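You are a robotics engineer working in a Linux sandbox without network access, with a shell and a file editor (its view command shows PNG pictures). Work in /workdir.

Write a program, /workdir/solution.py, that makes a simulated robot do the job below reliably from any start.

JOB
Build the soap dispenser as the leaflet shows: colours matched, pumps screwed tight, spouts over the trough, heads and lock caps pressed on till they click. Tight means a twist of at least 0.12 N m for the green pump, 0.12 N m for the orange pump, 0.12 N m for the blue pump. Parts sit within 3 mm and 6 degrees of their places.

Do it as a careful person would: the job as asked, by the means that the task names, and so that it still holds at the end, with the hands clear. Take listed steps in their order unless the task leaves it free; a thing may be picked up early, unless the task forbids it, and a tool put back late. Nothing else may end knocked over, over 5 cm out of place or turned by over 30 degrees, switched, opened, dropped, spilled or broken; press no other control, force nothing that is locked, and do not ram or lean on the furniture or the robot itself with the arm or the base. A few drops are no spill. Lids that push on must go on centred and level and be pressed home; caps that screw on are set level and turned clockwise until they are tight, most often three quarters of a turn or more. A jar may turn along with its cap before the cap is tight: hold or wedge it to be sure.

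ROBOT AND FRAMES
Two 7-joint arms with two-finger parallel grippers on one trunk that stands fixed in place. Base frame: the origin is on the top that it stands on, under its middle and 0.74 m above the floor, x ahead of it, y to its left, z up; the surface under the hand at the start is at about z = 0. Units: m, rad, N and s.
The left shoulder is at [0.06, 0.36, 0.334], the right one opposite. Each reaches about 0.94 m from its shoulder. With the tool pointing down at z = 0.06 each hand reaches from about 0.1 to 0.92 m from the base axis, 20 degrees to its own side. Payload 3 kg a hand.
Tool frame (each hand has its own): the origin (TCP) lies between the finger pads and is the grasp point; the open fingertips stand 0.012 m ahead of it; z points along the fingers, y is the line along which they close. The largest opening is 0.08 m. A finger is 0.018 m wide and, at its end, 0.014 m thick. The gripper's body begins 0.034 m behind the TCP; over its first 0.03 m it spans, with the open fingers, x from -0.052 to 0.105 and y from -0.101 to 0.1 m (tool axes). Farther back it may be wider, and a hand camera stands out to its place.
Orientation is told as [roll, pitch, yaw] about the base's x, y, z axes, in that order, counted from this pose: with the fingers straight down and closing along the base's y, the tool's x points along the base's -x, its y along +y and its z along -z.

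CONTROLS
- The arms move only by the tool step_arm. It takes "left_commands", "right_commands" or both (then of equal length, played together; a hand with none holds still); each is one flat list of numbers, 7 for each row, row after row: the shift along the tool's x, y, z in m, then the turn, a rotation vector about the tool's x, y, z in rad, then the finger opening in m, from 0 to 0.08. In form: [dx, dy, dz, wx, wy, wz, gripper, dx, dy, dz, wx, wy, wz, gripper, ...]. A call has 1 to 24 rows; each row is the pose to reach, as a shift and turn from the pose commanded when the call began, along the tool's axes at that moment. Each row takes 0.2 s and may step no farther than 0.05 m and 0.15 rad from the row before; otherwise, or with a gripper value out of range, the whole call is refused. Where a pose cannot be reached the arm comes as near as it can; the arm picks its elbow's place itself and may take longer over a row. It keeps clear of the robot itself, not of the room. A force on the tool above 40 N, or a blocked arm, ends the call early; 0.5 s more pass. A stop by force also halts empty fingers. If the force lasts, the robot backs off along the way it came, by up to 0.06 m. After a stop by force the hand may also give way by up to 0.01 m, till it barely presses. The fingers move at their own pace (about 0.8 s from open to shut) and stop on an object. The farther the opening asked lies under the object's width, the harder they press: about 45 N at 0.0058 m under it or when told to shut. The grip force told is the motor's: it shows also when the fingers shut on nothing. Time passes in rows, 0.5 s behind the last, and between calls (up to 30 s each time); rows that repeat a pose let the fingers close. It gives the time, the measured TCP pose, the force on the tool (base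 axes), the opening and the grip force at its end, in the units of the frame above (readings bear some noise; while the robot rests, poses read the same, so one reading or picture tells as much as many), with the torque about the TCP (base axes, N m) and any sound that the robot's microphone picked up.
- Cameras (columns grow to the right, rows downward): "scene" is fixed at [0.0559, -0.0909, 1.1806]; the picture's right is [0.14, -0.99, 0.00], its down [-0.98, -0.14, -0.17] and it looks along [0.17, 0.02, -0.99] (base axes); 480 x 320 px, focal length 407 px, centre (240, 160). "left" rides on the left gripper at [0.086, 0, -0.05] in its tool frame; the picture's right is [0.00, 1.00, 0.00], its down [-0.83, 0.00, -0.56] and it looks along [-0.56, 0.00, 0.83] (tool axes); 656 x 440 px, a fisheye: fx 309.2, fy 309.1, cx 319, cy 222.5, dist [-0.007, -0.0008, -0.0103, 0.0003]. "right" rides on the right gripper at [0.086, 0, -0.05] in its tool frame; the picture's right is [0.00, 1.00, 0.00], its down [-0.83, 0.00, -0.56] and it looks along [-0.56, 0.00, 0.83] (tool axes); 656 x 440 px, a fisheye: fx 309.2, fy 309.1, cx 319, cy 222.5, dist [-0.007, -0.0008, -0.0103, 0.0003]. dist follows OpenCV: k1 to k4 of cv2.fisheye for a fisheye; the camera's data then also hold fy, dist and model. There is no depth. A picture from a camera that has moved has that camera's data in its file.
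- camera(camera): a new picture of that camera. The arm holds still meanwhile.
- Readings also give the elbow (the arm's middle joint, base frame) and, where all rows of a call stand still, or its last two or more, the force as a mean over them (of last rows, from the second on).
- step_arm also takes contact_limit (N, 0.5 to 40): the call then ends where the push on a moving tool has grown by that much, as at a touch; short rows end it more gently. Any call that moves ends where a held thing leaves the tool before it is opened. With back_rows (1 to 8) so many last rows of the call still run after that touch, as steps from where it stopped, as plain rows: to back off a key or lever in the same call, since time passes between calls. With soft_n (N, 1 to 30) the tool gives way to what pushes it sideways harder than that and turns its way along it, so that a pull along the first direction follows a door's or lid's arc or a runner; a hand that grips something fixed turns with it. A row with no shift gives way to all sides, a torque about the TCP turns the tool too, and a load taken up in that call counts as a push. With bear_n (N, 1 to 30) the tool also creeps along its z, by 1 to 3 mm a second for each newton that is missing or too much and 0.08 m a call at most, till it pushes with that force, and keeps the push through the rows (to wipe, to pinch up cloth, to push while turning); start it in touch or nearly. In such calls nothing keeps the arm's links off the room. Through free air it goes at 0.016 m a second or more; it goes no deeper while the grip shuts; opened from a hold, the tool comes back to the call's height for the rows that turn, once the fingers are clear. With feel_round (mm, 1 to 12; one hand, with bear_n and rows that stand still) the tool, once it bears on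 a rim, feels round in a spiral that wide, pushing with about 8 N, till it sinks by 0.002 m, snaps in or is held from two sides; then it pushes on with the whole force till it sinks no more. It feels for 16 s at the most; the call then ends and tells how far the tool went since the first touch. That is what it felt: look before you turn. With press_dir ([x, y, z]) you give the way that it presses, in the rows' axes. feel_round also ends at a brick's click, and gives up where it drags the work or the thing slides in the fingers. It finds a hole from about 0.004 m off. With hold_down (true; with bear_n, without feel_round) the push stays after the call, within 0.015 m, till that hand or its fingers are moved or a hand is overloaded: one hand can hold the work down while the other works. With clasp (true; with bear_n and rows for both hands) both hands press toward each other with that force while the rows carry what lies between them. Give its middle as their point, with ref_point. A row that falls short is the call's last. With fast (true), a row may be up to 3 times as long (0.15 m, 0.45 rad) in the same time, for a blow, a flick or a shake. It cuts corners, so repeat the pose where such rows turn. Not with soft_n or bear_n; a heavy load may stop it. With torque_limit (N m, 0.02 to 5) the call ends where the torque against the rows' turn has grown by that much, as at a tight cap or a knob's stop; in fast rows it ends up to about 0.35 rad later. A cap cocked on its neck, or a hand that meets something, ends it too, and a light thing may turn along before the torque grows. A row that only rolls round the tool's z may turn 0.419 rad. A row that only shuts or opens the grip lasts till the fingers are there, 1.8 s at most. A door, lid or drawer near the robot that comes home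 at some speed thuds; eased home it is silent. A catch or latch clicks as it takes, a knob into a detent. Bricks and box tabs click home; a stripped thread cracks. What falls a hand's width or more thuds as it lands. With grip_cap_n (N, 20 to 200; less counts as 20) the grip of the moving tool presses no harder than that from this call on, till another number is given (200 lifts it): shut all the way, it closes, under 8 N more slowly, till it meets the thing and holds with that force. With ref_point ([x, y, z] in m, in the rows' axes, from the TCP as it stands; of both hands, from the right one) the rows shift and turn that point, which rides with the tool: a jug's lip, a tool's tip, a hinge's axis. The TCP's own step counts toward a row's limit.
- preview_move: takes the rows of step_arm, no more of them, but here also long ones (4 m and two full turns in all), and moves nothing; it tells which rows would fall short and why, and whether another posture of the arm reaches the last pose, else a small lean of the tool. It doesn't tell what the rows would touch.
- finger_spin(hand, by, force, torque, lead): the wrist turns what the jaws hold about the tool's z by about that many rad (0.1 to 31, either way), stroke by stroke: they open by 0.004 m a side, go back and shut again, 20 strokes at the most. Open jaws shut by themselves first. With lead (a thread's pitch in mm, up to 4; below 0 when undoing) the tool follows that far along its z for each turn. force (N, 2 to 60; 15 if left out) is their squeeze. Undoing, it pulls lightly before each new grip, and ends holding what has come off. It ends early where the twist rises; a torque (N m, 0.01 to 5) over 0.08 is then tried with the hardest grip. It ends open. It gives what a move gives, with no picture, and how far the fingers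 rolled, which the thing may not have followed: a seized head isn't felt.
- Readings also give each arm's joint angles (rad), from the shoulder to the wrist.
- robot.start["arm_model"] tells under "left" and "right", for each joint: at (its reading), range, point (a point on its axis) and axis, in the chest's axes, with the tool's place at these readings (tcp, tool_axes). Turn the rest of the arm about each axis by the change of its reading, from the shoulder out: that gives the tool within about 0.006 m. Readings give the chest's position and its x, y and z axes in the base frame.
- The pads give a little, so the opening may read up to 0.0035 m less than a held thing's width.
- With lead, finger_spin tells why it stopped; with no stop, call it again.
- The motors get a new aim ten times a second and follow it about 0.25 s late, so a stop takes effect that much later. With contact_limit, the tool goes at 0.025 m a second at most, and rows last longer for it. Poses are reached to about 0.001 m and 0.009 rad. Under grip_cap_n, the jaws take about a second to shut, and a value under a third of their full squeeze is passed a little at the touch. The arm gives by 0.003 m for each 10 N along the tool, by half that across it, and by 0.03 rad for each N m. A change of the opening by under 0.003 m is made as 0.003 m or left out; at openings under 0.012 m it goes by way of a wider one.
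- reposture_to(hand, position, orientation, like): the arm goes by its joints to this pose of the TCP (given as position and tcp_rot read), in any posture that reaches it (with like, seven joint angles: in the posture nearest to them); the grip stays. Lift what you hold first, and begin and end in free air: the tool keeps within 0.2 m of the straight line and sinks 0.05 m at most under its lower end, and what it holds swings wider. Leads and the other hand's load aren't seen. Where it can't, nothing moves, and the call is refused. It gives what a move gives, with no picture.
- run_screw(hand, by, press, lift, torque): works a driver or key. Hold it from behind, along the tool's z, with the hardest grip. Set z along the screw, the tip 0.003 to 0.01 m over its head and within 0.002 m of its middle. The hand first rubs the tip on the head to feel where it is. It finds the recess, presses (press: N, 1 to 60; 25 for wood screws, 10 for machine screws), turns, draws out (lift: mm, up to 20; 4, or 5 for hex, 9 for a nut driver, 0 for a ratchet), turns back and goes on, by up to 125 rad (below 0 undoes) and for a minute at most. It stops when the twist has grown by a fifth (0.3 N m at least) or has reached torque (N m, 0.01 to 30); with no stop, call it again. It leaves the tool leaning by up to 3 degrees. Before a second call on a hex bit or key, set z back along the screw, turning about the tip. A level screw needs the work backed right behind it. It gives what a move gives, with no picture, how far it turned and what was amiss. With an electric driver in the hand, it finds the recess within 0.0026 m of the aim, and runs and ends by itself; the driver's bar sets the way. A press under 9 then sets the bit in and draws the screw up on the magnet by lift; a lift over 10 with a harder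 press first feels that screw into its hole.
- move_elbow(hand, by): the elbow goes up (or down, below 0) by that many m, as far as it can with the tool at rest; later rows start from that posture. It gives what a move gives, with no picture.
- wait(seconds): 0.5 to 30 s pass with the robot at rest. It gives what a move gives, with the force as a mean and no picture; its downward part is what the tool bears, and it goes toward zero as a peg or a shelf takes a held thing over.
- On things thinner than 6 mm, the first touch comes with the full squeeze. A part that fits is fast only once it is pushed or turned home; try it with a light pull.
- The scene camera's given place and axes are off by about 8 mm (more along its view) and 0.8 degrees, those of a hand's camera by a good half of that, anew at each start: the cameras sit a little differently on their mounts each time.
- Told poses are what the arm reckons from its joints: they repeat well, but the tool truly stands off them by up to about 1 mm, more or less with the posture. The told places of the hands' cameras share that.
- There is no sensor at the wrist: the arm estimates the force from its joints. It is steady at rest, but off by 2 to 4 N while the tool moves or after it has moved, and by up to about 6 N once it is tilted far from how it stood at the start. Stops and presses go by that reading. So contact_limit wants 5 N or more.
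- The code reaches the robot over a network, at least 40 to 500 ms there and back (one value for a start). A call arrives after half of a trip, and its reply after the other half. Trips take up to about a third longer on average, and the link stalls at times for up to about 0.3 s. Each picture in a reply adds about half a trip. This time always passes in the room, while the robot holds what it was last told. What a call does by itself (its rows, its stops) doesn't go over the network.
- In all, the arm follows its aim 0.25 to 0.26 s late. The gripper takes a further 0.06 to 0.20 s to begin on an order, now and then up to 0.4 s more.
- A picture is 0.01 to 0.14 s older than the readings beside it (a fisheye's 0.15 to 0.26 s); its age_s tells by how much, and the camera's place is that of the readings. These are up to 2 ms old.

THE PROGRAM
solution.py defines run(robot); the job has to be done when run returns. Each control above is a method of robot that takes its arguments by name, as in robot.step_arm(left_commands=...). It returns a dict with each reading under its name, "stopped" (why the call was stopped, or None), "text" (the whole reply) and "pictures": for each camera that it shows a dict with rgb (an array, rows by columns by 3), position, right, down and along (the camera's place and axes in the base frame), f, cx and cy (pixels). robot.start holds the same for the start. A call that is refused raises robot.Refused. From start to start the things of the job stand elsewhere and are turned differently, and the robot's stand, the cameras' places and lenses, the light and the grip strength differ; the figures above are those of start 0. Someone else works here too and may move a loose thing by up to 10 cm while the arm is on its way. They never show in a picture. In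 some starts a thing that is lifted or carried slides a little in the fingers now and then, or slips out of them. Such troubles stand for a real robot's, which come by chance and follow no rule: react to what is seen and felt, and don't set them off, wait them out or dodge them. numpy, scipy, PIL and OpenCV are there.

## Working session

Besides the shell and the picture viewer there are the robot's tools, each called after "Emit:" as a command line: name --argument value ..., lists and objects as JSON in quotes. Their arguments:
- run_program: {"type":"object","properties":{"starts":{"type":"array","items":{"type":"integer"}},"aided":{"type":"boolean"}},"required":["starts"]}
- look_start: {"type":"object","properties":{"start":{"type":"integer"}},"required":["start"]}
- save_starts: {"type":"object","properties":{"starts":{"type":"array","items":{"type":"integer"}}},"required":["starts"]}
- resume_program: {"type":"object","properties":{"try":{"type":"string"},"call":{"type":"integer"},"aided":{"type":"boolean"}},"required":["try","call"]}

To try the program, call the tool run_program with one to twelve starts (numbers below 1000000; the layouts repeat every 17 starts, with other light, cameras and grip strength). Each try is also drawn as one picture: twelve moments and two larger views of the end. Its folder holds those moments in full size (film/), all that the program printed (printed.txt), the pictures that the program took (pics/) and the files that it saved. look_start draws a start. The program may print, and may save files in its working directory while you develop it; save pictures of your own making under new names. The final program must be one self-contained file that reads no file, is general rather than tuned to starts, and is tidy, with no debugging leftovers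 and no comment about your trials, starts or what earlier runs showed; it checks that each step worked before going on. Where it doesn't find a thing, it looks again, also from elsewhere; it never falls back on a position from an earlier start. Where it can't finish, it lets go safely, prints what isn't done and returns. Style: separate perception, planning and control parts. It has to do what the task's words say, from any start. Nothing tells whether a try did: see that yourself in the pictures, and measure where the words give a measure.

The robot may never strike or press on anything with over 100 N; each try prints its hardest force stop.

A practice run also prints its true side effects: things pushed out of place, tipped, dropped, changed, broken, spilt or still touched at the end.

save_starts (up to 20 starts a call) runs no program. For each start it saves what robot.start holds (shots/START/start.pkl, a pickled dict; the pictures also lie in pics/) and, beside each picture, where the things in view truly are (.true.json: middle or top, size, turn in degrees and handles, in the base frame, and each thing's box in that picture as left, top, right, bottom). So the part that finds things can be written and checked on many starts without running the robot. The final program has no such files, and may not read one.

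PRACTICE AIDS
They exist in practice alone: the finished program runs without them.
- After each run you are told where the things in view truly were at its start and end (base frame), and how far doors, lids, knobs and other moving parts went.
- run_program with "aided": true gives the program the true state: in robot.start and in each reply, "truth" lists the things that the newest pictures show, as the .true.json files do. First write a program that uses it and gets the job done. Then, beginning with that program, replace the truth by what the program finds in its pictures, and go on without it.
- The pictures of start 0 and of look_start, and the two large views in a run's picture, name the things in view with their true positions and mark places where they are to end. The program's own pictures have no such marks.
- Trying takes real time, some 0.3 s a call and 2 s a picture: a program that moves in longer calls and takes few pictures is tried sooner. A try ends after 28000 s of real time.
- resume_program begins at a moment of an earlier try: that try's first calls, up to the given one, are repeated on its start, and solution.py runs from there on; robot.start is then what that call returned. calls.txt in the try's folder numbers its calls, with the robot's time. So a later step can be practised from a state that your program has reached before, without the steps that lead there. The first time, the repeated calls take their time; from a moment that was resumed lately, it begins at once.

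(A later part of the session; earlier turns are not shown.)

```bash
cd /workdir; cat src/g_plan.py
```

```text
# ======================================================================================
# Planning: free space, postures, paths and transfers
# ======================================================================================

# Balls that cover the arm: link, centre in the link's frame, radius (mm).
BALLS = np.array([
    (0, 0, 0, 25, 88), (0, 0, 0, 70, 88), (0, 0, 0, 140, 74), (1, 0, 0, -130, 65), (1, 0, -30, -60, 65),
    (1, 0, -70, 0, 64), (1, 0, 0, 0, 64), (2, 0, 0, 70, 64), (2, 0, -60, 35, 62), (2, 0, -120, 0, 62),
    (2, 0, -180, 0, 62), (3, 0, 0, -90, 60), (3, 40, 25, -45, 58), (3, 83, 55, 0, 58), (4, 0, 0, 0, 58),
    (4, 0, 0, 55, 58), (4, -40, 45, 25, 58), (4, -83, 95, 0, 60), (5, 0, 0, -230, 60), (5, 0, 40, -180, 50),
    (5, 0, 75, -130, 38), (5, 0, 85, -75, 40), (5, 0, 80, 0, 54), (5, 0, 30, 0, 54), (6, 0, 0, 0, 54),
    (6, 45, 0, 0, 50), (6, 88, 35, 0, 50), (6, 88, -12, 0, 50), (7, 0, 0, 70, 48)])
BALL_LINKS, BALL_CENTRES, BALL_RADII = BALLS[:, 0], MM * BALLS[:, 1:4], MM * BALLS[:, 4]
TRUNK_BALLS, MOVING_BALLS, WRIST_BALLS, ARM_BALLS = slice(0, 10), slice(5, None), slice(20, None), slice(0, 21)

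# The plates of the arms, and the foot and the pole of the scene camera.
ROBOT_FITTINGS = Boxes.spanning(
    [((-0.095, 0.08), (side * 0.265, side * 0.455), (0, 0.025)) for side in (-1, 1)]
    + [((-0.045, 0.045), (-0.045, 0.045), (0, 0.06)), ((-0.06, 0.035), (-0.035, 0.035), (0, 0.092)),
       ((-0.1, 0.076), (-0.028, 0.028), (0.09, 0.111)), ((-0.2, 0.022), (-0.028, 0.028), (0.1, 0.3)),
       ((-0.25, 0), (-0.035, 0.035), (0.3, 1.2))])
ROBOT_FEET = Boxes.joined([ROBOT_FITTINGS, Boxes.spanning([((-0.03, 0.13), (side * 0.285, side * 0.435), (0, 0.1)) for side in (-1, 1)])])

FINGER_GAP = 0.0008     # least room at work: for the fingers,
PALM_GAP = 0.0025       # for the rest of the hand,
LINK_GAP = 0.02         # and for the arm
SELF_GAP = 0.011        # between the parts of one arm
OTHER_GAP = 0.03        # between the two arms
TRAVEL_GAP = 0.025      # room wanted round the hand and its load on the way
JOINT_SLACK = 0.05
CLUTTER = 0.11          # height of the things that anybody may have moved
PARK = np.array([0, -0.55, 0, -1.75, 0, 1.2, math.pi / 4])
PEER = np.array([0, -0.4, 0, -1.9, 0, 0.95, math.pi / 4])
DOWNWARD = 0.6          # pitch of the tool at which its camera looks straight down
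RANDOM = np.random.default_rng(0)


def ball_centres(frames):
    links = frames[..., BALL_LINKS, :3, :]
    return (links[..., :3] @ BALL_CENTRES[:, :, None])[..., 0] + links[..., 3]


def ball_gap(centres, radii, other_centres, other_radii):
    apart = np.linalg.norm(centres[..., :, None, :] - other_centres[..., None, :, :], axis=-1)
    return (apart - radii[:, None] - other_radii).min((-1, -2))


def arm_balls(postures):
    """Centres and radii of the balls that cover both arms."""
    return np.vstack([np.c_[ball_centres(ARMS[hand].frames(postures[hand])), BALL_RADII] for hand in HANDS])


def walls(ahead, left):
    return Boxes.spanning([((ahead, 2), (-2, 2), (0, 2)), ((-2, 2), (left, 2), (0, 2))])


def blanket(height, beyond=-2):
    """A layer that stands for whatever may be on the table."""
    return Boxes.spanning([((beyond, 2), (-2, 2), (-1, height))])


class Space:
    """The free space of one arm among the given things, above the given height and beside the other arm."""

    def __init__(self, world, hand, things, above=0.0, other_posture=PARK):
        self.arm = ARMS[hand]
        self.posture = world.postures[hand]
        frames = ARMS[OTHER[hand]].frames(other_posture)
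        self.other_centres = ball_centres(frames)
        room = [blanket(above), ROBOT_FITTINGS, world.room, hand_boxes(WIDEST).at(frames[-1]).grown(0.01)]
        self.obstacles = Boxes.joined(room + [thing.hull for thing in things])

    def gap(self, boxes, tools, enough=TRAVEL_GAP):
        """Room round boxes that ride with the tool, at each of the tool's poses."""
        return boxes.at(np.asarray(tools)).gaps_to(self.obstacles, enough).min(-1)

    def lets_work(self, tools, opening):
        return self.gap(PALM, tools, 0.01).min() > PALM_GAP and self.gap(fingers(opening), tools, 0.003).min() > FINGER_GAP

    def arm_gap(self, frames, boxes):
        """Room to spare round the links, and between the parts of the robot."""
        centres = ball_centres(frames)
        moving, radii = centres[..., MOVING_BALLS, :], BALL_RADII[MOVING_BALLS]
        low, high = self.obstacles.bounds()
        cloud, margin = moving.reshape(-1, len(radii), 3), radii[:, None] + LINK_GAP + 0.03
        within = (low[:, None] < cloud.max(0) + margin) & (high[:, None] > cloud.min(0) - margin)
        near = self.obstacles[within.all(2).any(1)]
        to_room = (near.gaps_to_points(moving).min(-1, initial=1) - radii).min(-1) - LINK_GAP
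        hand = boxes.at(frames[..., -1, :, :])
        to_hand = (hand.gaps_to_points(centres[..., ARM_BALLS, :]).min(-1) - BALL_RADII[ARM_BALLS]).min(-1) - SELF_GAP
        to_trunk = ball_gap(centres[..., WRIST_BALLS, :], BALL_RADII[WRIST_BALLS], centres[..., TRUNK_BALLS, :], BALL_RADII[TRUNK_BALLS])
        other_radii = BALL_RADII + np.where(BALL_LINKS > 0, OTHER_GAP, SELF_GAP)
        to_other = np.minimum((hand.gaps_to_points(self.other_centres).min(-1) - other_radii).min(-1),
                              ball_gap(moving, radii, self.other_centres, other_radii))
        return np.minimum.reduce([to_room, to_hand, to_trunk - SELF_GAP, to_other])

    def strain(self, postures):
        """How awkward the postures are: near a joint's limit, stretched out or twisted."""
        slack = np.maximum(self.arm.slack(postures), 0.01)
        stretch = np.maximum(postures[..., 3] + 1.5, 0)
        return 0.04 / slack + 1.2 * stretch ** 2 + 0.08 * postures[..., 2] ** 2 + 0.08 * postures[..., 4] ** 2

    def course(self, tools, boxes=PALM, postures=None):
        """The easiest way for the arm to carry the tool through the poses: its cost and its posture at each."""
        tools = densely(tools)
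        postures = self.arm.postures(tools[0]) if postures is None else postures
        postures = postures[self.arm.slack(postures) > JOINT_SLACK]
        postures = postures[np.argsort(self.strain(postures))]
        tracks = postures[::max(1, len(postures) // 40), None]
        for tool in tools[1:]:
            if len(tracks):
                postures, reached = self.arm.follow(tracks[:, -1], tool)
                good = reached & (self.arm.slack(postures) > JOINT_SLACK) & (postures[:, 3] < -0.55)
                good &= np.abs(postures - tracks[:, -1]).max(1) < 0.5
                tracks = np.concatenate([tracks, postures[:, None]], 1)[good]
        costs = self.strain(tracks).max(1) + 0.05 * np.abs(tracks[:, -1] - self.posture).max(1)
        best = None
        for first in range(0, len(tracks), 8):
            some = np.argsort(costs)[first:first + 8]
            if best and costs[some[0]] > best[0]:
                break
            gaps = self.arm_gap(self.arm.frames(tracks[some]), boxes).min(1)
            for index, gap in zip(some, gaps):
                cost = costs[index] + 15 * max(0, 0.03 - gap)
                if gap > 0 and (not best or cost < best[0]):
                    best = cost, tracks[index]
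        return best

    def detours(self, goal):
        """Random postures through which a path may lead: beside the straight way, and with the tool near its ends."""
        ends = np.array([self.posture, goal])
        vias = ends[0] + RANDOM.uniform(-0.3, 1.3, (250, 1)).clip(0, 1) * (ends[1] - ends[0])
        vias += RANDOM.uniform(0, 1, (250, 1)) * (PARK - vias) * (0.3, 1, 0.5, 1, 0.5, 1, 0.1)
        vias += RANDOM.uniform(0, 0.4, (250, 1)) * RANDOM.normal(size=(250, 7))
        joint_steps = np.linalg.pinv(self.arm.jacobian(self.arm.frames(ends)), 0.03)[..., :3]
        near_ends = ends[:, None] + RANDOM.normal((0, 0, 0.05), 0.08, (2, 40, 3)) @ joint_steps.swapaxes(1, 2)
        vias = np.vstack([vias, *near_ends])
        return vias[self.arm.slack(vias) > 0.08]

    def path(self, goal, boxes):
        """Postures that lead by straight joint moves from the present one to the goal, or None."""
        ends = self.arm.frames(np.array([self.posture, goal]))
        end_gaps = self.gap(boxes, ends[:, -1])
        end_gaps -= 0.3 * np.abs(end_gaps) + 0.001
        link_gap = min(0, self.arm_gap(ends, boxes).min() - 0.002)

        def free(postures):
            frames = self.arm.frames(postures)
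            away = np.linalg.norm(frames[:, None, -1, :3, 3] - ends[:, -1, :3, 3], axis=2)
            wanted = np.minimum((end_gaps + 0.1 * away).min(1), TRAVEL_GAP - 0.001)
            return (self.gap(boxes, frames[:, -1]) > wanted) & (self.arm_gap(frames, boxes) > link_gap)

        @functools.cache
        def linked(i, j):
            count = 2 + int(np.abs(nodes[i] - nodes[j]).sum() / 0.04)
            postures = np.linspace(nodes[i], nodes[j], count)
            return free(postures[count // 8::max(1, count // 4)]).all() and free(postures).all()

        nodes = np.array([self.posture, goal])
        if linked(0, 1):
            return [goal]
        vias = self.detours(goal)
        nodes = np.vstack([nodes, vias[free(vias)]])
        lengths = np.linalg.norm(nodes[:, None] - nodes, axis=2) + 0.3
        for _ in range(700):
            total, before = csgraph.dijkstra(lengths, indices=0, return_predecessors=True)
            if np.isinf(total[1]):
                break
            route = [1]
            while route[0]:
                route.insert(0, before[route[0]])
            blocked = next((step for step in zip(route, route[1:]) if not linked(*sorted(step))), None)
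            if blocked is None:
                return list(nodes[route[1:]])
            lengths[blocked] = lengths[blocked[::-1]] = 0
        return None


def densely(tools, step=0.02, turn=0.2):
    """The poses with more between them, on straight lines."""
    dense = [tools[0]]
    for a, b in zip(tools, tools[1:]):
        count = math.ceil(max(distance(a, b) / step, angle_between(a, b) / turn, 0.01))
        dense += between(a, b, np.arange(1, count + 1) / count)
    return dense


def hand_boxes(opening, part=None, held=None):
    """Boxes round the hand and round the part that it holds, in the tool's frame."""
    return Boxes.joined([PALM, fingers(opening)] + ([part.kind.shape.hull.at(held)] if part else []))


@dataclass
class Visit:
    """How the hand comes to a part's place: the tool's poses from there outward, and the posture at the last."""
    place: np.ndarray
    tools: list
    posture: np.ndarray
    cost: float


@dataclass
class Transfer:
    """One carry of a part, to its seat or to a free spot of the table."""
    part: Thing
    hand: str
    grip: Grip
    take: Visit
    leave: Visit = None
    seats: bool = False

    @property
    def cost(self):
        return self.grip.cost + self.take.cost + (self.leave.cost if self.leave else 0)


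def ways_out(tool, rise, boxes):
    """Ways from a working pose into free air, with their costs: straight up, on along the fingers, over the clutter."""
    clear = raised(tool, rise + 0.006)
    back = -tool[:3, 2]
    steps = ((0.04, 0), (0, 0.04), (0.07, 0), (0.1, 0), (0.14, 0), (0.02, 0))
    for index, (along, up) in enumerate(steps):
        bend = shifted(clear, along * back + (0, 0, up))
        lacking = max(0, CLUTTER + TRAVEL_GAP - boxes.at(bend).bounds()[0][:, 2].min())
        for rest in sorted({lacking, lacking + 0.04, lacking / 2, 0}):
            yield 0.02 * index + 4 * abs(rest - lacking), [tool, clear, bend, raised(bend, rest)]


def visit(space, part, places, held, opening, rise):
    """The best visit to one of the places, for a part that lies at held in the tool's frame."""
    loaded = hand_boxes(opening, part, held)
    outer = Boxes.joined([loaded, fingers(WIDEST)])
    load = part.kind.shape.hull.at(held)
    working = np.array(places) @ inverse(held)
    palm_gaps, finger_gaps = space.gap(PALM, working, 0.015), space.gap(fingers(opening), working, 0.003)
    crowding = 25 * (0.015 - palm_gaps) + 100 * (0.003 - finger_gaps)
    fitting = np.flatnonzero((palm_gaps > PALM_GAP) & (finger_gaps > FINGER_GAP))
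    reached = [(crowding[index] + course[0], index) for index in fitting for course in [space.course([working[index]], loaded)] if course]
    best = None
    for least, index in sorted(reached)[:6]:
        if best and least + 0.15 > best.cost:
            break
        costs, ways = zip(*ways_out(working[index], rise, outer))
        rooms = space.gap(outer, [way[-1] for way in ways])
        costs = costs + 40 * (TRAVEL_GAP - rooms) + crowding[index]
        for cost, room, tools in sorted(zip(costs, rooms, ways), key=lambda option: option[0]):
            if best and cost > best.cost:
                break
            if room > 0.008 and space.lets_work(densely(tools, 0.01), opening):
                course = space.gap(load, densely(tools[1:], 0.01)[1:], 0.003).min() > 0.001 and space.course(tools, loaded)
                if course:
                    if not best or cost + course[0] < best.cost:
                        best = Visit(places[index], tools, course[1][-1], cost + course[0])
                    break
    return best


def alike(part, place):
    return [place @ turn for turn in part.kind.symmetries]


def spaces_among(world, things):
    return {hand: Space(world, hand, things) for hand in HANDS}


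def takes(spaces, part, start, grips):
    """The ways to take the part at start, the plainest grips first."""
    for grip in sorted(grips, key=lambda grip: grip.cost):
        held = inverse(grip.tool)
        if PALM.gaps_to(part.kind.shape.hull.at(held), 0.01).min() > PALM_GAP:
            places = [place @ grip.tool @ planar(y=grip.drag) @ held for place in alike(part, start)]
            for hand, space in spaces.items():
                take = (hand, grip) not in part.failed and visit(space, part, places, held, grip.open, part.kind.lift)
                if take:
                    yield Transfer(part, hand, grip, take)


def varied(grip, turn, random):
    spare = min(abs(grip.drag) + 0.003, (WIDEST - grip.width - 0.008) / 2)
    yaw, rise, shift, tilt, drag = random.uniform(-1, 1, 5) * (0.13, 0.002, 0.004, 0.11, 0.005)
    tool = turn @ planar(yaw=yaw) @ raised(grip.tool, rise) @ pose((shift, 0, 0), (0, tilt, 0))
    return Grip(tool, grip.width, max(grip.cost, ROUGH), np.clip(grip.drag + drag, -spare, spare))


def odd_grips(world, part):
    """For a part that is hemmed in: the roomiest of many grips that lie between the usual ones."""
    random, spaces = np.random.default_rng(0), spaces_among(world, world.besides(part)).values()
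    feet = arm_balls({hand: PARK for hand in HANDS})[np.tile(BALL_LINKS == 0, 2)]
    space, fitting, rated = next(iter(spaces)), [], []
    for grip in part.kind.grips:
        odd = [varied(grip, turn, random) for turn in part.kind.symmetries * (240 // part.kind.turns)]
        tools = np.array([part.pose @ grip.tool @ planar(y=grip.drag) for grip in odd])
        rooms = np.minimum.reduce([(PALM.at(tools).gaps_to_points(feet[:, :3]).min(-1) - feet[:, 3]).min(-1) - SELF_GAP,
                                   space.gap(PALM, tools) - PALM_GAP, 4 * (space.gap(fingers(grip.open), tools) - FINGER_GAP)])
        fitting += [(rooms[index], odd[index], tools[index]) for index in np.flatnonzero(rooms > 0)[:40]]
    for index, space in itertools.product(random.permutation(len(fitting))[:400], spaces):
        room, grip, tool = fitting[index]
        postures = space.arm.postures(tool, 40)
        postures = postures[space.arm.slack(postures) > JOINT_SLACK]
        if len(postures):
            rated.append((min(room, space.arm_gap(space.arm.frames(postures), PALM).max()), grip))
    return [grip for room, grip in sorted(rated, key=lambda option: -option[0])[:30] if room > 0]


def seat_visit(space, world, part, grip, held):
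    return None if grip.rough else visit(space, part, alike(part, world.goal(part)), held, grip.open, part.kind.entry)


def seating(world, part, start, things):
    """The cheapest way to carry the part from start to its seat in one grip, or None."""
    spaces, best = spaces_among(world, things), None
    for way in takes(spaces, part, start, [grip for grip in part.kind.grips if not grip.rough]):
        if best and way.grip.cost + 0.2 > best.cost:
            break
        way.leave, way.seats = seat_visit(spaces[way.hand], world, part, way.grip, inverse(way.grip.tool)), True
        if way.leave and (not best or way.cost < best.cost):
            best = way
    return best


def easiest_takes(world, part, things, count, grips=None):
    ways = itertools.islice(takes(spaces_among(world, things), part, part.pose, grips or part.kind.grips), count)
    return sorted(ways, key=lambda way: way.cost)


def ease(world, part, things):
    return min([way.cost for way in easiest_takes(world, part, things, 2)], default=np.inf)


def at_its_turn(world, part):
    """The other things as they will stand once all parts before this one are seated."""
    earlier = world.parts[:world.parts.index(part)]
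    return [replace(other, pose=world.goal(other)) for other in earlier] + world.besides(part, *earlier)


def free_spots(world, part, hand):
    """Places on the table for the part, far from everything else and handy for the hand; the best first."""
    low, high = np.maximum(world.table[0] + 0.15, (0.14, -0.75)), np.minimum(world.table[1] - 0.15, (0.62, 0.75))
    yaws = np.arange(0, 2 * math.pi / part.kind.turns, math.pi / 4)
    spots = np.array([planar(x, y, 0, yaw) for x in np.arange(low[0], high[0], 0.04)
                      for y in np.arange(low[1], high[1], 0.04) for yaw in yaws])
    column = part.kind.shape.outline.grown(np.array([0, 0, 0.1]))
    others = Boxes.joined([ROBOT_FEET] + [thing.hull for thing in world.besides(part)])
    room = column.at(spots).gaps_to(others, 0.12)[:, 0]
    reach = np.linalg.norm(spots[:, :2, 3] - ARMS[hand].base[:2, 3], axis=1)
    onward = np.linalg.norm(spots[:, :2, 3] - world.stand.pose[:2, 3], axis=1)
    costs = 4 * np.maximum(np.abs(reach - 0.45) - 0.12, 0) + onward - 12 * room
    chosen = []
    for index in np.argsort(costs):
        if room[index] > 0.03 and all(distance(spots[index], spot) + 0.1 * angle_between(spots[index], spot) > 0.07 for spot in chosen):
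            chosen.append(spots[index])
            yield spots[index]
            if len(chosen) == 12:
                return


def spot_visit(space, world, part, grip, held, limit):
    """A visit to a free spot from which the part can be seated at its turn for less than the limit, or None."""
    for spot in free_spots(world, part, space.arm.hand):
        leave = visit(space, part, alike(part, spot), held, grip.open, 0.004)
        onward = leave and leave.cost < 2 and seating(world, part, spot, at_its_turn(world, part))
        if onward and onward.cost < limit:
            return leave
    return None


def relay(world, part, limit=np.inf, grips=None):
    """A way to bring the part out into the open, or None."""
    for way in easiest_takes(world, part, world.besides(part), 12, grips)[:4] if part.kind is not PUMP else ():
        way.leave = spot_visit(Space(world, way.hand, world.besides(part)), world, part, way.grip, inverse(way.grip.tool), limit)
        if way.leave:
            return way
    return None


def hemmed_in(world, part):
    """A way to bring a part out into the open that none of the usual grips can take, or None."""
    odd = odd_grips(world, part)
    return relay(world, part, grips=odd) if odd else None


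def near(thing, other, reach):
    return thing.kind.shape.outline.at(thing.pose).gaps_to(other.kind.shape.outline.at(other.pose), reach)[0] < reach


def next_transfer(world, part):
    """The next carry on the way to seating the part, or None.

    A later part that the growing dispenser would shut in is fetched out first. A part that cannot go to its seat
    in one grip is set down in the open, and if it cannot be taken at all, a neighbour is.
    """
    loose = [other for other in world.parts if other is not part and other.loose]
    for other in loose:
        if near(other, world.stand, 0.12):
            later = ease(world, other, at_its_turn(world, other))
            now = ease(world, other, world.besides(other)) if later > 2 else later
            way = hemmed_in(world, other) if np.isinf(now) else later > now + 1.5 and relay(world, other)
            if way:
                return way
    way = seating(world, part, part.pose, world.besides(part))
    if way and way.cost < way.take.cost + ROUGH:
        return way
    way = relay(world, part, way.cost - way.take.cost - 1 if way else np.inf) or way
    neighbours = sorted((other for other in loose if near(other, part, 0.1)), key=lambda other: distance(other.pose, part.pose))
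    return way or next(filter(None, (relay(world, other) for other in neighbours)), None) or hemmed_in(world, part)


def placing(world, part, hand, grip, held, seats):
    """Where a part that is in the hand goes: to its seat if that is wanted and can be done, or else to a free spot."""
    space = Space(world, hand, world.things)
    leave = seats and seat_visit(space, world, part, grip, held)
    return Transfer(part, hand, grip, None, leave or spot_visit(space, world, part, grip, held, np.inf), bool(leave))


@dataclass
class Stance:
    """How a hand works straight down on a seated part: the tool's poses from there upward, and its sweep to each side."""
    hand: str
    tools: list
    posture: np.ndarray
    sweep: float


def stance(world, part, height, opening, sweeps):
    """The easiest stance with the tool that high over the part's seat, or None."""
    best, boxes = (np.inf, None), hand_boxes(opening)
    for hand, space in spaces_among(world, world.besides(part)).items():
        for sweep, yaw in itertools.product(sweeps, np.radians(np.arange(0, 360, 30))):
            tool = world.goal(part) @ planar(z=height, yaw=yaw) @ TOOL_DOWN
            tools = [tool @ planar(yaw=sweep), tool @ planar(yaw=-sweep), tool @ planar(z=-0.06)]
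            course = space.lets_work(densely(tools), opening) and space.course(tools, boxes)
            cost = course and course[0] + 2 * (sweeps[0] - sweep) - 100 * space.gap(fingers(opening), densely(tools), 0.008).min()
            if course and cost < best[0]:
                best = cost, Stance(hand, [tool, tools[-1]], course[1][-1], sweep)
    return best[1]


def sight(point, away, yaw, pitch, mount):
    """The tool's pose at which its camera looks at the point from that far."""
    tool = planar(yaw=yaw) @ pose(turn=(0, pitch, 0)) @ TOOL_DOWN
    return shifted(tool, point - apply(tool @ mount, (0, 0, away)))


def vantages(world, hands, point, distances, count):
    """Hands and postures that show the point from as many different sides as possible, in a handy order."""
    options = []
    for hand in hands:
        space, boxes, mount = Space(world, hand.name, world.things, CLUTTER + 0.015), hand.boxes, hand.camera.mount
        for yaw, pitch in itertools.product(np.radians(np.arange(-135, 181, 45)), (0, DOWNWARD)):
            for away in distances:
                tool = sight(point, away, yaw, pitch, mount)
                course = space.gap(boxes, [tool])[0] >= TRAVEL_GAP and space.course([tool], boxes)
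                if course:
                    options.append((course[0] + 3 * away, hand.name, course[1][-1], tool @ mount))
                    break
    chosen = []
    while options and len(chosen) < count:
        novelty = [min([angle_between(eye, other[3]) + 4 * distance(eye, other[3]) for other in chosen], default=0) - cost
                   for cost, _, _, eye in options]
        chosen.append(options.pop(np.argmax(novelty)))
    return [(hand, posture) for _, hand, posture, _ in sorted(chosen, key=lambda option: (option[1], option[2][6]))]
```

```bash
cd /workdir; cat src/h_control.py src/i_scout.py
```

```text
# ======================================================================================
# Control: one hand's moves, grip and camera
# ======================================================================================

SWING = np.array([0.9] * 6 + [2.0])     # longest move of each joint in one call
TOUCH = 8                               # force that counts as a touch


class Trouble(Exception):
    """A step did not go as planned."""


def floats(values):
    return [float(value) for value in np.ravel(values)]


class Hand:
    """Drives one arm and keeps its latest readings."""

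    def __init__(self, robot, world, name):
        self.robot, self.world, self.name = robot, world, name
        self.arm = ARMS[name]
        self.camera = None
        self.part, self.grip, self.held = None, None, None
        self._read(robot.start)
        self.aim = self.pose
        self.opening = min(WIDEST, self.width)

    def _read(self, reply):
        def reading(key):
            return reply[f"{self.name}_{key}"]

        self.pose = pose(reading("position"), Rotation.from_euler("xyz", reading("tcp_rot")).as_rotvec()) @ TOOL_DOWN
        self.force, self.torque = np.array(reading("contact_force")), np.array(reading("torque"))
        self.width = reading("gripper_width")
        self.world.postures[self.name] = self.arm.from_readings(np.array(reading("joint angles")))
        self.stopped = reply.get("stopped")
        self.heard = reply.get("heard") or ""
        self.text = reply.get("text", "")
        self.short = "out of reach" in self.text
        if self.part:
            self.part.pose = self.pose @ self.held

    @property
    def posture(self):
        return self.world.postures[self.name]

    @property
    def boxes(self):
        return hand_boxes(self.width, self.part, self.held)

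    def play(self, tools, **options):
        """Runs the tool through the poses, one row each. Tells whether it got to the end."""
        for first in range(0, len(tools), 24):
            steps = [inverse(self.aim) @ tool for tool in tools[first:first + 24]]
            rows = [[*step[:3, 3], *turn_of(step), self.opening] for step in steps]
            self._read(self.robot.step_arm(**{f"{self.name}_commands": floats(rows)}, **options))
            if self.stopped or self.short:
                self.aim = self.pose
                return False
            self.aim = self.aim @ pose(steps[-1][:3, 3], turn_of(steps[-1]))
        return True

    def move(self, *tools, step=0.025, **options):
        return self.play(densely([self.aim, *tools], step, 0.12)[1:], **options)

    def open_to(self, opening):
        self.opening = opening
        return self.play([self.aim])

    def creep(self, *tools):
        """Moves on till the first touch. Tells whether there was none."""
        return self.move(*tools, step=0.008, contact_limit=TOUCH)

    def steer(self, tool, points):
        """Goes to the pose, and makes up for sticking joints till the points, which ride with the tool, are in line."""
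        self.move(tool)
        for _ in range(3):
            if np.linalg.norm((apply(self.pose, points) - apply(tool, points))[:, :2], axis=1).max() < 0.5 * MM:
                break
            self.move(*between(self.aim, tool @ inverse(self.pose) @ self.aim, [0.6]))

    def bear(self, force, **options):
        """Pushes straight down for a second. Tells whether something clicked."""
        self.play([self.aim] * 5, bear_n=force, press_dir=floats(-self.aim[2, :3]), **options)
        self.aim = self.pose
        return bool(self.heard)

    def withdraw(self, tools):
        """Goes on through those of the poses that lie above the tool."""
        higher = [tool for tool in tools if tool[2, 3] > self.pose[2, 3] + MM]
        return self.move(*higher)

    def spans(self, width):
        """Whether the shut fingers have something of that width between them."""
        return max(0.3 * width, width - 6 * MM) < self.width < width + 3 * MM

    def close_on(self, part, grip):
        """Shuts the fingers, which centre and square the part between them. Tells whether they hold it."""
        self.open_to(0)
        if self.spans(grip.width):
            lying = inverse(self.pose) @ part.pose
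            held = shifted(inverse(grip.tool), (lying[:3, 3] - inverse(grip.tool)[:3, 3]) * (1, 0, 1))
            self.part, self.grip, self.held = part, grip, held if distance(held, inverse(grip.tool)) < 3 * MM else inverse(grip.tool)
            part.in_hand, part.on = True, None
        return part.in_hand

    def let_go(self):
        self.part.in_hand, self.part = False, None
        self.open_to(self.grip.open)

    def swing(self, posture, splits=2):
        """A straight move of the joints; one that is refused is tried again in halves."""
        tool = self.arm.tool(posture)
        angles = Rotation.from_matrix((tool @ TOOL_DOWN)[:3, :3]).as_euler("xyz")
        try:
            self._read(self.robot.reposture_to(hand=self.name, position=floats(tool[:3, 3]), orientation=floats(angles),
                                               like=floats(self.arm.to_readings(posture))))
        except self.robot.Refused as refusal:
            if not splits:
                raise Trouble(f"the {self.name} arm refuses its path: {refusal}")
            self.swing((self.posture + posture) / 2, splits - 1)
            self.swing(posture, splits - 1)
        self.aim = self.pose if self.stopped else tool
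        if self.stopped:
            raise Trouble(f"the {self.name} arm was stopped on its way: {self.stopped}")

    def travel(self, posture):
        """Goes to the posture round everything that is known, and over the clutter if it can."""
        for above in (CLUTTER, 0):
            space = Space(self.world, self.name, self.world.things, above, self.world.postures[OTHER[self.name]])
            path = space.path(posture, self.boxes)
            if path:
                break
        else:
            raise Trouble(f"the {self.name} arm finds no free path")
        for goal in path:
            count = math.ceil(np.abs((goal - self.posture) / SWING).max())
            for stop in np.linspace(self.posture, goal, count + 1)[1:]:
                self.swing(stop)

    def rest(self, seconds=0.5):
        self._read(self.robot.wait(seconds=seconds))

    def look(self):
        self.rest()
        picture = self.robot.camera(camera=self.name)["pictures"][self.name]
        if self.camera is None:
            axes = Rotation.from_matrix(np.c_[picture["right"], picture["down"], picture["along"]])
            self.camera = Camera(inverse(self.pose) @ pose(picture["position"], axes.as_rotvec()), np.zeros(2))
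        load = self.part and self.part.kind.shape.hull.at(self.held)
        return View(picture, self.pose, self.width, self.camera, arm_balls(self.world.postures), load)


class Crew:
    """Both hands. Only one of them is away from its parking posture at a time."""

    def __init__(self, robot, world):
        self.hands = {name: Hand(robot, world, name) for name in HANDS}

    def __iter__(self):
        return iter(self.hands.values())

    @property
    def loaded(self):
        return next((hand for hand in self if hand.part), None)

    def park(self, names=HANDS):
        for name in names:
            if np.abs(self.hands[name].posture - PARK).max() > 0.05:
                self.hands[name].travel(PARK)

    def bring(self, name, posture):
        self.park([OTHER[name]])
        self.hands[name].travel(posture)
        return self.hands[name]
# ======================================================================================
# The job: getting to know the room and the things
# ======================================================================================

class Scout:
    """Takes the pictures that tell where the room and the things are."""

    def __init__(self, world, crew):
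        self.world, self.crew = world, crew

    def views_from(self, stations):
        views = []
        for name, posture in stations:
            try:
                views.append(self.crew.bring(name, posture).look())
            except Trouble as trouble:
                print(f"a view is left out: {trouble}")
        return views

    def views_of(self, point, distances, count, hands=None):
        return self.views_from(vantages(self.world, hands or self.crew, point, distances, count))

    def overview(self):
        return self.views_from([(name, posture) for name in HANDS for posture in (PEER, PARK)])

    def learn_room(self):
        """Raises the hands and finds the table, the walls and the leaflet from above."""
        world = self.world
        ahead, left = np.max([hand.pose[:2, 3] for hand in self.crew], 0) + 0.13
        world.room = Boxes.joined([blanket(0.28, beyond=0.42), walls(max(0.75, ahead), max(0.5, left))])
        for hand in self.crew:
            hand.move(raised(hand.aim, 0.1))
        self.crew.park()
        views = self.overview()
        for hand in self.crew:
            hand.camera.table_tint = table_tint([view for view in views if view.camera is hand.camera])
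        world.table = Survey(views).table()
        world.leaflet.pose = find_leaflet(world, views)
        if world.leaflet.pose is not None:
            world.room = walls(*world.table[1])
        return views

    def calibrate(self, views):
        """Learns how each camera truly sits on its hand, from views all round the stand."""
        world = self.world
        for hand in self.crew:
            for _ in range(3):
                matches = survey_of(world, views).matches(world.stand, np.eye(4), 1)
                if matches:
                    place = matches[0][1]
                    around = self.views_of(place[:3, 3] + (0, 0, 0.02), (0.27, 0.35), 8, [hand])
                    trials = [calibrate(world.stand, place @ planar(yaw=twin), around, [world.leaflet])
                              for twin in STAND.twins if around]
                    found, mount = max(trials, key=lambda trial: trial[0].support, default=(Fit(place, 0, 0), None))
                    if found.support > 0.65:
                        hand.camera.mount = mount
                        break
                views = self.overview()
            else:
                print(f"the {hand.name} camera stays as it was told")

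    def survey(self):
        """Finds everything anew. Looks closer at what is in doubt, and elsewhere for what is missing."""
        world = self.world
        views = self.overview()
        if world.stand.pose is None:
            world.stand.pose = getattr(survey_of(world, views).find(world.stand), "pose", None)
        middle = np.mean(world.table, 0)[1] if world.stand.pose is None else world.stand.pose[1, 3]
        views += self.sweep((0.13, 0.42), middle + np.array([-0.39, -0.13, 0.13, 0.39]))
        doubtful = locate(world, views)
        for sweep in (((0.02, 0.28, 0.55), (-0.52, -0.26, 0, 0.26, 0.52)), ((0.15, 0.4), (-0.65, -0.2, 0.2, 0.65))):
            if not doubtful:
                break
            for thing in doubtful:
                if thing.pose is not None:
                    views += self.views_of(thing.pose[:3, 3], (0.27, 0.35), 2)
            if any(thing.pose is None for thing in doubtful):
                views += self.sweep(sweep[0], middle + np.array(sweep[1]))
            doubtful = locate(world, views)
        return doubtful

    def sweep(self, xs, ys):
        stations = [station for x in xs for y in ys for station in vantages(self.world, self.crew, (x, y, 0), (0.35,), 1)]
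        return self.views_from(sorted(stations, key=lambda station: (station[0], station[1][0])))
```

```bash
cd /workdir; cat src/j_job.py dev/hook.py; cat mk.sh lg.sh
```

```text
# ======================================================================================
# The job: building the dispenser
# ======================================================================================

ATTEMPTS = 7
GOES_ON = {PUMP: BOTTLE, HEAD: PUMP}
LEAD = 0.0032 / (2 * math.pi)                           # of a pump's thread, for each radian
TIGHT = 0.25                                            # twice what is asked: the reading of the twist is coarse


def corrected(tools, first):
    """The poses, moved together so that they begin at first."""
    return [first @ inverse(tools[0]) @ tool for tool in tools]


def far_apart(a, b):
    return distance(a, b) > 8 * MM or angle_between(a, b) > 0.15


class Builder:
    """Carries out the steps of the leaflet and checks each of them."""

    def __init__(self, robot):
        self.world = World()
        self.crew = Crew(robot, self.world)
        self.scout = Scout(self.world, self.crew)

    def build(self):
        self.scout.calibrate(self.scout.learn_room())
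        self.scout.survey()
        for part in self.world.parts:
            for _ in range(ATTEMPTS):
                try:
                    self.install(part)
                    break
                except Trouble as trouble:
                    print(f"{part}: {trouble}")
                    self.recover()
            else:
                return

    def install(self, part):
        for _ in range(6):
            if not part.seated:
                self.carry(part)
        if not part.seated:
            raise Trouble("it does not get to its seat")
        if not part.done:
            self.screw(part) if part.kind is PUMP else self.tap_home(part)

    def recover(self):
        """Takes note of a part that has left the fingers, and looks at everything anew."""
        hand = self.crew.loaded
        if hand and not hand.spans(hand.grip.width):
            hand.part.pose = planar(*hand.part.pose[:2, 3], 0, yaw_of(hand.part.pose)) @ hand.part.kind.rests[0]
            hand.let_go()
        for hand in self.crew:
            if not hand.part:
                hand.open_to(WIDEST)
        self.scout.survey()

    def carry(self, part):
        """One carry that brings the part nearer to its seat."""
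        world, hand = self.world, self.crew.loaded
        if world.stand.pose is None or part.pose is None:
            raise Trouble("it is nowhere to be seen")
        if hand:
            self.put(placing(world, hand.part, hand.name, hand.grip, hand.held, hand.part is part))
        else:
            way = next_transfer(world, part)
            if not way:
                raise Trouble("no hand can get at it")
            if self.take(way):
                self.put(way)

    def take(self, way):
        """Picks the part up. Tells whether it did: one that is not quite where it was thought to be needs a new plan."""
        world, part = self.world, way.part
        try:
            hand = self.crew.bring(way.hand, way.take.posture)
        except Trouble:
            part.failed.add((way.hand, way.grip))
            raise
        hand.open_to(WIDEST)
        believed, views = part.pose, [hand.look()]
        if part.on:
            sighted(world, part.on, views)
        if not sighted(world, part, views):
            raise Trouble(f"the {part} is not where it was")
        if far_apart(part.pose, believed):
            return False
        hand.open_to(way.grip.open)
        tools = [part.pose @ inverse(believed) @ tool for tool in way.take.tools]
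        try:
            if not hand.creep(*tools[-1:1:-1]):
                raise Trouble("something is in the way")
            views.append(hand.look())
            if not confirm(world, part, views, 1):
                raise Trouble(f"the {part} is not where it was")
            tools = [part.pose @ inverse(believed) @ tool for tool in way.take.tools]
            if not hand.creep(tools[1], tools[0]):
                raise Trouble("something is in the way")
            if not hand.close_on(part, way.grip):
                hand.open_to(way.grip.open)
                raise Trouble("the fingers missed it")
        except Trouble:
            part.failed.add((way.hand, way.grip))
            raise
        finally:
            lifted = hand.withdraw(tools)
        if not lifted or not hand.spans(way.grip.width):
            raise Trouble("it did not come up with the hand")
        return True

    def aim(self, hand, way, closely):
        """Looks at the part in the fingers and at its seat. Gives the part's place and the tool's pose for it."""
        world, part, view = self.world, way.part, hand.look()
        if not hand.spans(hand.grip.width):
            raise Trouble("it has slipped out")
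        hand.held = fit_in_hand(world, part, hand.held, view).pose
        place = way.leave.place
        if way.seats:
            if not (confirm(world, world.stand, [view], 1) if closely else
                    sighted(world, world.stand, [self.look_past_bar(hand) if part.kind is BAR else view])):
                raise Trouble("the stand is not where it was")
            place = min(alike(part, world.goal(part)), key=lambda goal: angle_between(goal, way.leave.place))
            if closely and part.kind in GOES_ON:
                below = world.part(GOES_ON[part.kind], part.colour)
                confirm(world, below, [view], 0.7)
                place[:2, 3] = below.pose[:2, 3]
        return place, place @ inverse(hand.held)

    def look_past_bar(self, hand):
        """The bar in the hand hides the stand, unless the hand steps aside."""
        space, here = Space(self.world, hand.name, self.world.things), hand.aim
        for side in (0.06, -0.06, 0):
            aside = shifted(here, side * self.world.stand.pose[:3, 1])
            if space.gap(hand.boxes, [aside])[0] > 0.01 and space.course([here, aside], hand.boxes, hand.posture[None]):
                break
        hand.move(aside)
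        return hand.look()

    def put(self, way):
        """Brings the part in the hand to its place and lets go of it, unless that needs a new plan."""
        world, part, kind = self.world, way.part, way.part.kind
        if not way.leave:
            raise Trouble(f"there is no room to set the {part} down")
        hand = self.crew.bring(way.hand, way.leave.posture)
        place, tool = self.aim(hand, way, closely=False)
        if far_apart(tool, way.leave.tools[0]):
            return
        tools = corrected(way.leave.tools, tool)
        above = min(kind.entry, 0.021) + 0.004 if way.seats else 0.008
        try:
            if not hand.creep(*tools[-1:0:-1], raised(tool, above)):
                above = hand.pose[2, 3] - tool[2, 3] + 0.004
                if above > kind.entry + 0.016 or not hand.move(raised(tool, above)):
                    raise Trouble("something is in the way")
            place, tool = self.aim(hand, way, closely=True)
            tools = corrected(tools, tool)
            low, high = kind.shape.outline.bounds()
            hand.steer(raised(tool, above), apply(hand.held, [(low[0, 0], 0, 0), (high[0, 0], 0, 0)]))
            hand.move(raised(hand.aim, -above - 0.005), step=0.004, contact_limit=TOUCH)
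            if way.seats:
                self.seat(hand, place)
            hand.let_go()
            part.pose, part.on = place, world.stand if way.seats else None
            part.failed.clear()
        finally:
            hand.withdraw(tools)
        hand.open_to(WIDEST)
        if not way.seats and not sighted(world, part, [hand.look()]):
            raise Trouble(f"the {part} did not stay as it was set down")

    def seat(self, hand, place):
        """Makes sure that the part, which has just touched down, is in its seat, and presses it home if it clicks in."""
        part = hand.part

        def height():
            return part.pose[2, 3] - part.seat[2, 3] - part.kind.proud

        if not hand.spans(hand.grip.width):
            raise Trouble("it has slipped out")
        rim = min(part.kind.entry - part.kind.proud, 0.012) - 0.0012
        if height() > min(0.003, 0.6 * rim):
            hand.bear(10, feel_round=4)
            if height() > 0.6 * rim:
                raise Trouble("it does not go into its seat")
        if part.kind in (CAP, HEAD):
            part.fast = any(hand.bear(force) for force in (15, 22, 30, 30))

    def work_on(self, part, height, opening, sweeps):
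        """Brings a hand over a seated part. Gives the hand, the tool's poses from its work upward, and its sweep."""
        world = self.world
        plan = stance(world, part, height, opening, sweeps)
        if not plan:
            raise Trouble("no hand can get at it")
        hand = self.crew.bring(plan.hand, plan.posture)
        hand.open_to(WIDEST)
        believed, views = world.stand.pose, [hand.look()]
        if not sighted(world, world.stand, views) or far_apart(world.stand.pose, believed):
            raise Trouble("the stand is not where it was")
        found = fit(part, raised(world.goal(part), part.kind.proud / 2), views, spread(0.7, 0.7, 3), world.besides(part))
        if found.support < LIKELY:
            part.on = None
            raise Trouble("it is not on its seat")
        tool = world.stand.pose @ inverse(believed) @ plan.tools[0]
        tool[:2, 3] = found.pose[:2, 3]
        hand.open_to(opening)
        return hand, corrected(plan.tools, tool), plan.sweep

    def tap_home(self, part):
        """Presses a cap or a head home with the shut fingertips."""
        top = part.kind.shape.outline.bounds()[1][0, 2]
        hand, tools, _ = self.work_on(part, top + FINGER_AHEAD, 0, [0])
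        hand.creep(raised(tools[0], -0.003))
        for depth in (0.006, 0.009, 0.012):
            part.fast = hand.pose[2, 3] < tools[0][2, 3] + 0.002 or "snap" in hand.heard
            if not part.fast:
                hand.move(raised(hand.pose, -depth), step=0.002)
        hand.withdraw(tools)
        if not part.fast:
            raise Trouble("it does not click home")

    def screw(self, pump):
        """Turns the pump clockwise, stroke by stroke, till the twist is high and stays so."""
        opening = 0.042
        hand, tools, sweep = self.work_on(pump, 0.019, opening, [0.9, 0.6, 0.35])
        stroke = [tools[0] @ planar(z=LEAD * turn, yaw=turn - sweep) for turn in np.linspace(0, 2 * sweep, 2 + int(13 * sweep))]
        turned = 0.0
        try:
            hand.move(raised(stroke[0], 0.04))
            while not pump.fast:
                if turned > 25:
                    raise Trouble("it turns without getting tight")
                if not hand.creep(stroke[0]):
                    raise Trouble("something is in the way")
                hand.open_to(0)
                if not hand.spans(pump.kind.grips[0].width):
                    raise Trouble("the fingers missed it")
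                slack = hand.torque[2]
                ended = hand.play(stroke[1:], torque_limit=0.2)
                turned += angle_between(stroke[0], hand.pose)
                if not ended:
                    hand.play([hand.aim @ planar(yaw=0.1)] * 3)
                    pump.fast = hand.torque[2] - slack > TIGHT
                hand.open_to(opening)
                hand.move(stroke[0] if not pump.fast else hand.aim)
        finally:
            hand.open_to(opening)
            hand.withdraw([raised(hand.aim, 0.06)])

    def finish(self):
        """Leaves nothing in the hands, takes them out of the way and tells what is not done."""
        hand = self.crew.loaded
        try:
            if hand:
                self.put(placing(self.world, hand.part, hand.name, hand.grip, hand.held, False))
            self.crew.park()
        except Trouble as trouble:
            print(trouble)
        missing = [str(part) for part in self.world.parts if not part.done]
        print("not done: " + ", ".join(missing) if missing else "the dispenser is built")


def run(robot):
    builder = Builder(robot)
    try:
        builder.build()
    except (Trouble, robot.Refused) as trouble:
        print(trouble)
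    builder.finish()
import pickle,time
np.set_printoptions(precision=3,suppress=True,linewidth=170)
_LOG=open('log.txt','w'); CLK=[0]
def log(*a): print(*a,file=_LOG,flush=True)
_print=print
def print(*a,**k):
    _print(*a,**k)
    if 'file' not in k: log('!!',*a)
def show(T): return '['+' '.join(f'{x:.1f}' for x in T[:3,3]*1000)+'|'+' '.join(f'{x:.1f}' for x in np.degrees(turn_of(T)))+']'
_vi=View.__init__
def _vi2(s,picture,*a): _vi(s,picture,*a); s.pic={k:picture[k] for k in('rgb','f','fy','cx','cy','dist')}; s.opening=a[1]
View.__init__=_vi2
_lk=Hand.look; NV=[0]
def _lk2(s):
    v=_lk(s); v.side=s.name; NV[0]+=1; v.n=NV[0]; w=s.world
    v.load=s.part and (w.parts.index(s.part),s.held)
    if w.stand.pose is not None: pickle.dump(dict(vdict(v),world=wdict(w)),open(f'v{v.n}.pkl','wb'))
    return v
Hand.look=_lk2
def vdict(v): return dict(pic=v.pic,tool=v.tool,mount=v.camera.mount,tint=v.camera.table_tint,balls=v.balls,hand=v.side,opening=v.opening,load=v.load,n=v.n)
def wdict(w): return dict(table=w.table,things=[(t.pose,None if t.on is None else w.fixtures.index(t.on)) for t in w.fixtures+w.parts],in_hand=[k for k,p in enumerate(w.parts) if p.in_hand])
_loc=locate; NL=[0]; QUIET=[0]
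def locate(w,views):
    QUIET[0]=1; before=wdict(w); d=_loc(w,views); NL[0]+=1; QUIET[0]=0
    pickle.dump(dict(views=[vdict(v) for v in views],before=before,after=wdict(w)),open(f'locate{NL[0]}.pkl','wb'))
    moved=[f'{t}{show(t.pose)}' for t,(P,_) in zip(w.fixtures+w.parts,before['things']) if P is not None and t.pose is not None and distance(P,t.pose)>0.006]
    log('locate',NL[0],len(views),'doubt',[str(t) for t in d],'moved',moved); return d
_cal=calibrate
def calibrate(t,g,V,sc):
    QUIET[0]=1; f,M=_cal(t,g,V,sc); QUIET[0]=0
    if f.support>0.5: log('cal',len(V),round(f.support,2),show(inverse(V[0].camera.mount)@M))
    return f,M
_fit=fit
def fit(thing,guess,views,play,*a,**k):
    f=_fit(thing,guess,views,play,*a,**k)
    if not QUIET[0] and NL[0]: log(f'     fit v{views[-1].n} {thing} {play[0]*1000:.1f}',show(inverse(guess)@f.pose),f'{f.support:.2f}/{f.count}')
    return f
_rd=Hand._read
def _rd2(s,r):
    _rd(s,r); CLK[0]=r.get('clock')
    if s.stopped or s.heard or s.short: log(f'     t={CLK[0]} z={s.pose[2,3]*1000:.1f} F={s.force} Tz={s.torque[2]:.2f} w={s.width}',s.heard,(s.stopped or '')[:150],'SHORT '+s.text[:200] if s.short else '')
Hand._read=_rd2
def _trace(cls,name,before,after=None):
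    f=getattr(cls,name)
    def g(s,*a,**k):
        if before: log(before(s,*a,**k))
        r=f(s,*a,**k)
        if after: log(after(s,r,*a,**k))
        return r
    setattr(cls,name,g)
_trace(Builder,'take',lambda s,w:f"== t={CLK[0]} cpu={time.process_time():.0f} take {w.part} {w.hand} grip#{w.part.kind.grips.index(w.grip) if w.grip in w.part.kind.grips else -1} {w.grip.cost:.1f}+{w.take.cost:.1f}+{w.leave.cost:.1f} {'' if w.seats else 'RELAY '+show(w.leave.place)}",lambda s,r,w:f'   took {r} w={s.crew.hands[w.hand].width}')
_trace(Builder,'seat',lambda s,h,p:f'   touch {show(inverse(p)@h.part.pose)}',lambda s,r,h,p:f'   seated {show(inverse(p)@h.part.pose)} fast={h.part.fast}')
_trace(Builder,'screw',lambda s,p:f'== t={CLK[0]} screw {p}',lambda s,r,p:f'   screwed t={CLK[0]}')
_trace(Builder,'tap_home',lambda s,p:f'== t={CLK[0]} tap {p}')
_trace(Hand,'steer',None,lambda s,r,t,P:f'   miss {((apply(s.pose,P)-apply(t,P))[:,:2]*1000).round(1).tolist()}')

# ---- truth logging (aided tries only)
KN={'dispenser stand':STAND,'square bottle':BOTTLE,'name plate':PLATE,'lock bar':BAR,'drip trough':TROUGH,'pump':PUMP,'pump head':HEAD,'lock cap':CAP}
MID={STAND:(0,0,.0535),BOTTLE:(0,0,.051),PLATE:(0,0,.016),BAR:(0,0,.003),TROUGH:(0,0,.0085),PUMP:(0,0,-.0146),HEAD:(0,-.0205,.01),CAP:(0,0,.0097)}
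TRUTH=[None]; SEEN={}
def truth_of(th):
    best=None
    for t in TRUTH[0] or []:
        n=t['name']; col=n.split()[0] if n.split()[0] in COLOURS else ''
        if KN.get(n[len(col):].strip()) is th.kind and col==th.colour:
            e=np.array(t['centre'])-apply(th.pose,MID[th.kind])
            if best is None or np.linalg.norm(e)<np.linalg.norm(best[0]): best=(e,t)
    return best
def tline(th):
    b=truth_of(th)
    if not b: return ''
    e,t=b; return f" T{(e@th.pose[:3,:3]*1000).round(1).tolist()} yaw{np.degrees(wrap(np.radians(t['yaw'])-yaw_of(th.pose),2*math.pi/th.kind.turns)) if th.kind.turns!=ROUND else 0:.1f} tilt{t['tilt']}/{np.degrees(tilt_of(th.pose)):.0f}"
class Spy:
    def __init__(s,r): s._r=r
    def __getattr__(s,k): return getattr(s._r,k)
    def camera(s,**k):
        r=s._r.camera(**k); TRUTH[0]=r.get('truth')
        for t in TRUTH[0] or []:
            old=SEEN.get(t['name']); c=np.array(t['centre']); SEEN[t['name']]=(c,t['yaw'],t['tilt'])
            held=any(p.in_hand and t['name'].startswith(p.colour) and KN.get(t['name'][len(p.colour):].strip()) is p.kind for p in W[0].parts)
            if held: SEEN[t['name']]=None
            elif old and t['name']!='lock cap' and (np.linalg.norm(c-old[0])>0.0035 or abs(t['tilt']-old[2])>4): log(f"   ** v{NV[0]+1} {t['name']} {old[0]} -> {c} yaw {old[1]}->{t['yaw']} tilt {t['tilt']}")
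        return r
W=[None]
_bi=Builder.__init__
def _bi2(s,robot): _bi(s,Spy(robot)); W[0]=s.world
Builder.__init__=_bi2
_fih=fit_in_hand
def fit_in_hand(world,part,held,view):
    f=_fih(world,part,held,view); log(f'   hand v{view.n} before{tline(replace(part,pose=view.tool@held))} after{tline(replace(part,pose=view.tool@f.pose))} d={show(inverse(held)@f.pose)}'); return f
_vd=vdict
def vdict(v): return dict(_vd(v),truth=TRUTH[0])
_cf=confirm
def confirm(world,thing,views,shift):
    r=_cf(world,thing,views,shift)
    if shift<=1 and thing.kind in MID: log(f'       {thing} {r}{tline(thing)}')
    return r
_pl=Hand.play
def _pl2(s,tools,**o):
    t0=s.torque[2]; r=_pl(s,tools,**o)
    if 'feel_round' in o: log('     feel:',s.text[:400].replace('\n',' '))
    if len(tools)==3 and tools[0] is tools[1]: log(f'     test Tz {t0:.2f} -> {s.torque[2]:.2f} lag {angle_between(s.pose,tools[0]):.3f} z={s.pose[2,3]*1000:.1f}')
    if 'torque_limit' in o: log(f'     stroke {r} Tz {t0:.2f} -> {s.torque[2]:.2f} Fz {s.force[2]} z={s.pose[2,3]*1000:.1f} w={s.width}')
    return r
Hand.play=_pl2
def _rp(s,**k):
    try: return s._r.reposture_to(**k)
    except s._r.Refused as e:
        log('   REFUSED',k['hand'],'from',W[0].postures[k['hand']].round(3).tolist(),'to',ARMS[k['hand']].from_readings(np.array(k['like'])).round(3).tolist(),'other',W[0].postures[OTHER[k['hand']]].round(2).tolist(),e); raise
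Spy.reposture_to=_rp
#!/bin/sh
# usage: mk.sh [dev files...]
cd /workdir; { for f in src/*.py; do cat $f; printf '\n\n'; done; for f in "$@"; do cat $f; done; } > solution.py
#!/bin/sh
# lg.sh run from-pattern count
grep -v '^     fit\|^   miss' runs/$1/log.txt | sed 's/stopped in row [0-9]* (\(left\|right\) hand): the force on the tool changed.*/TOUCH/; s/; the commanded pose.*//; s/left_\|right_//g' | grep -m${5:-1} -B${3:-0} -A${4:-20} -- "$2" | cut -c1-${W:-200}
```

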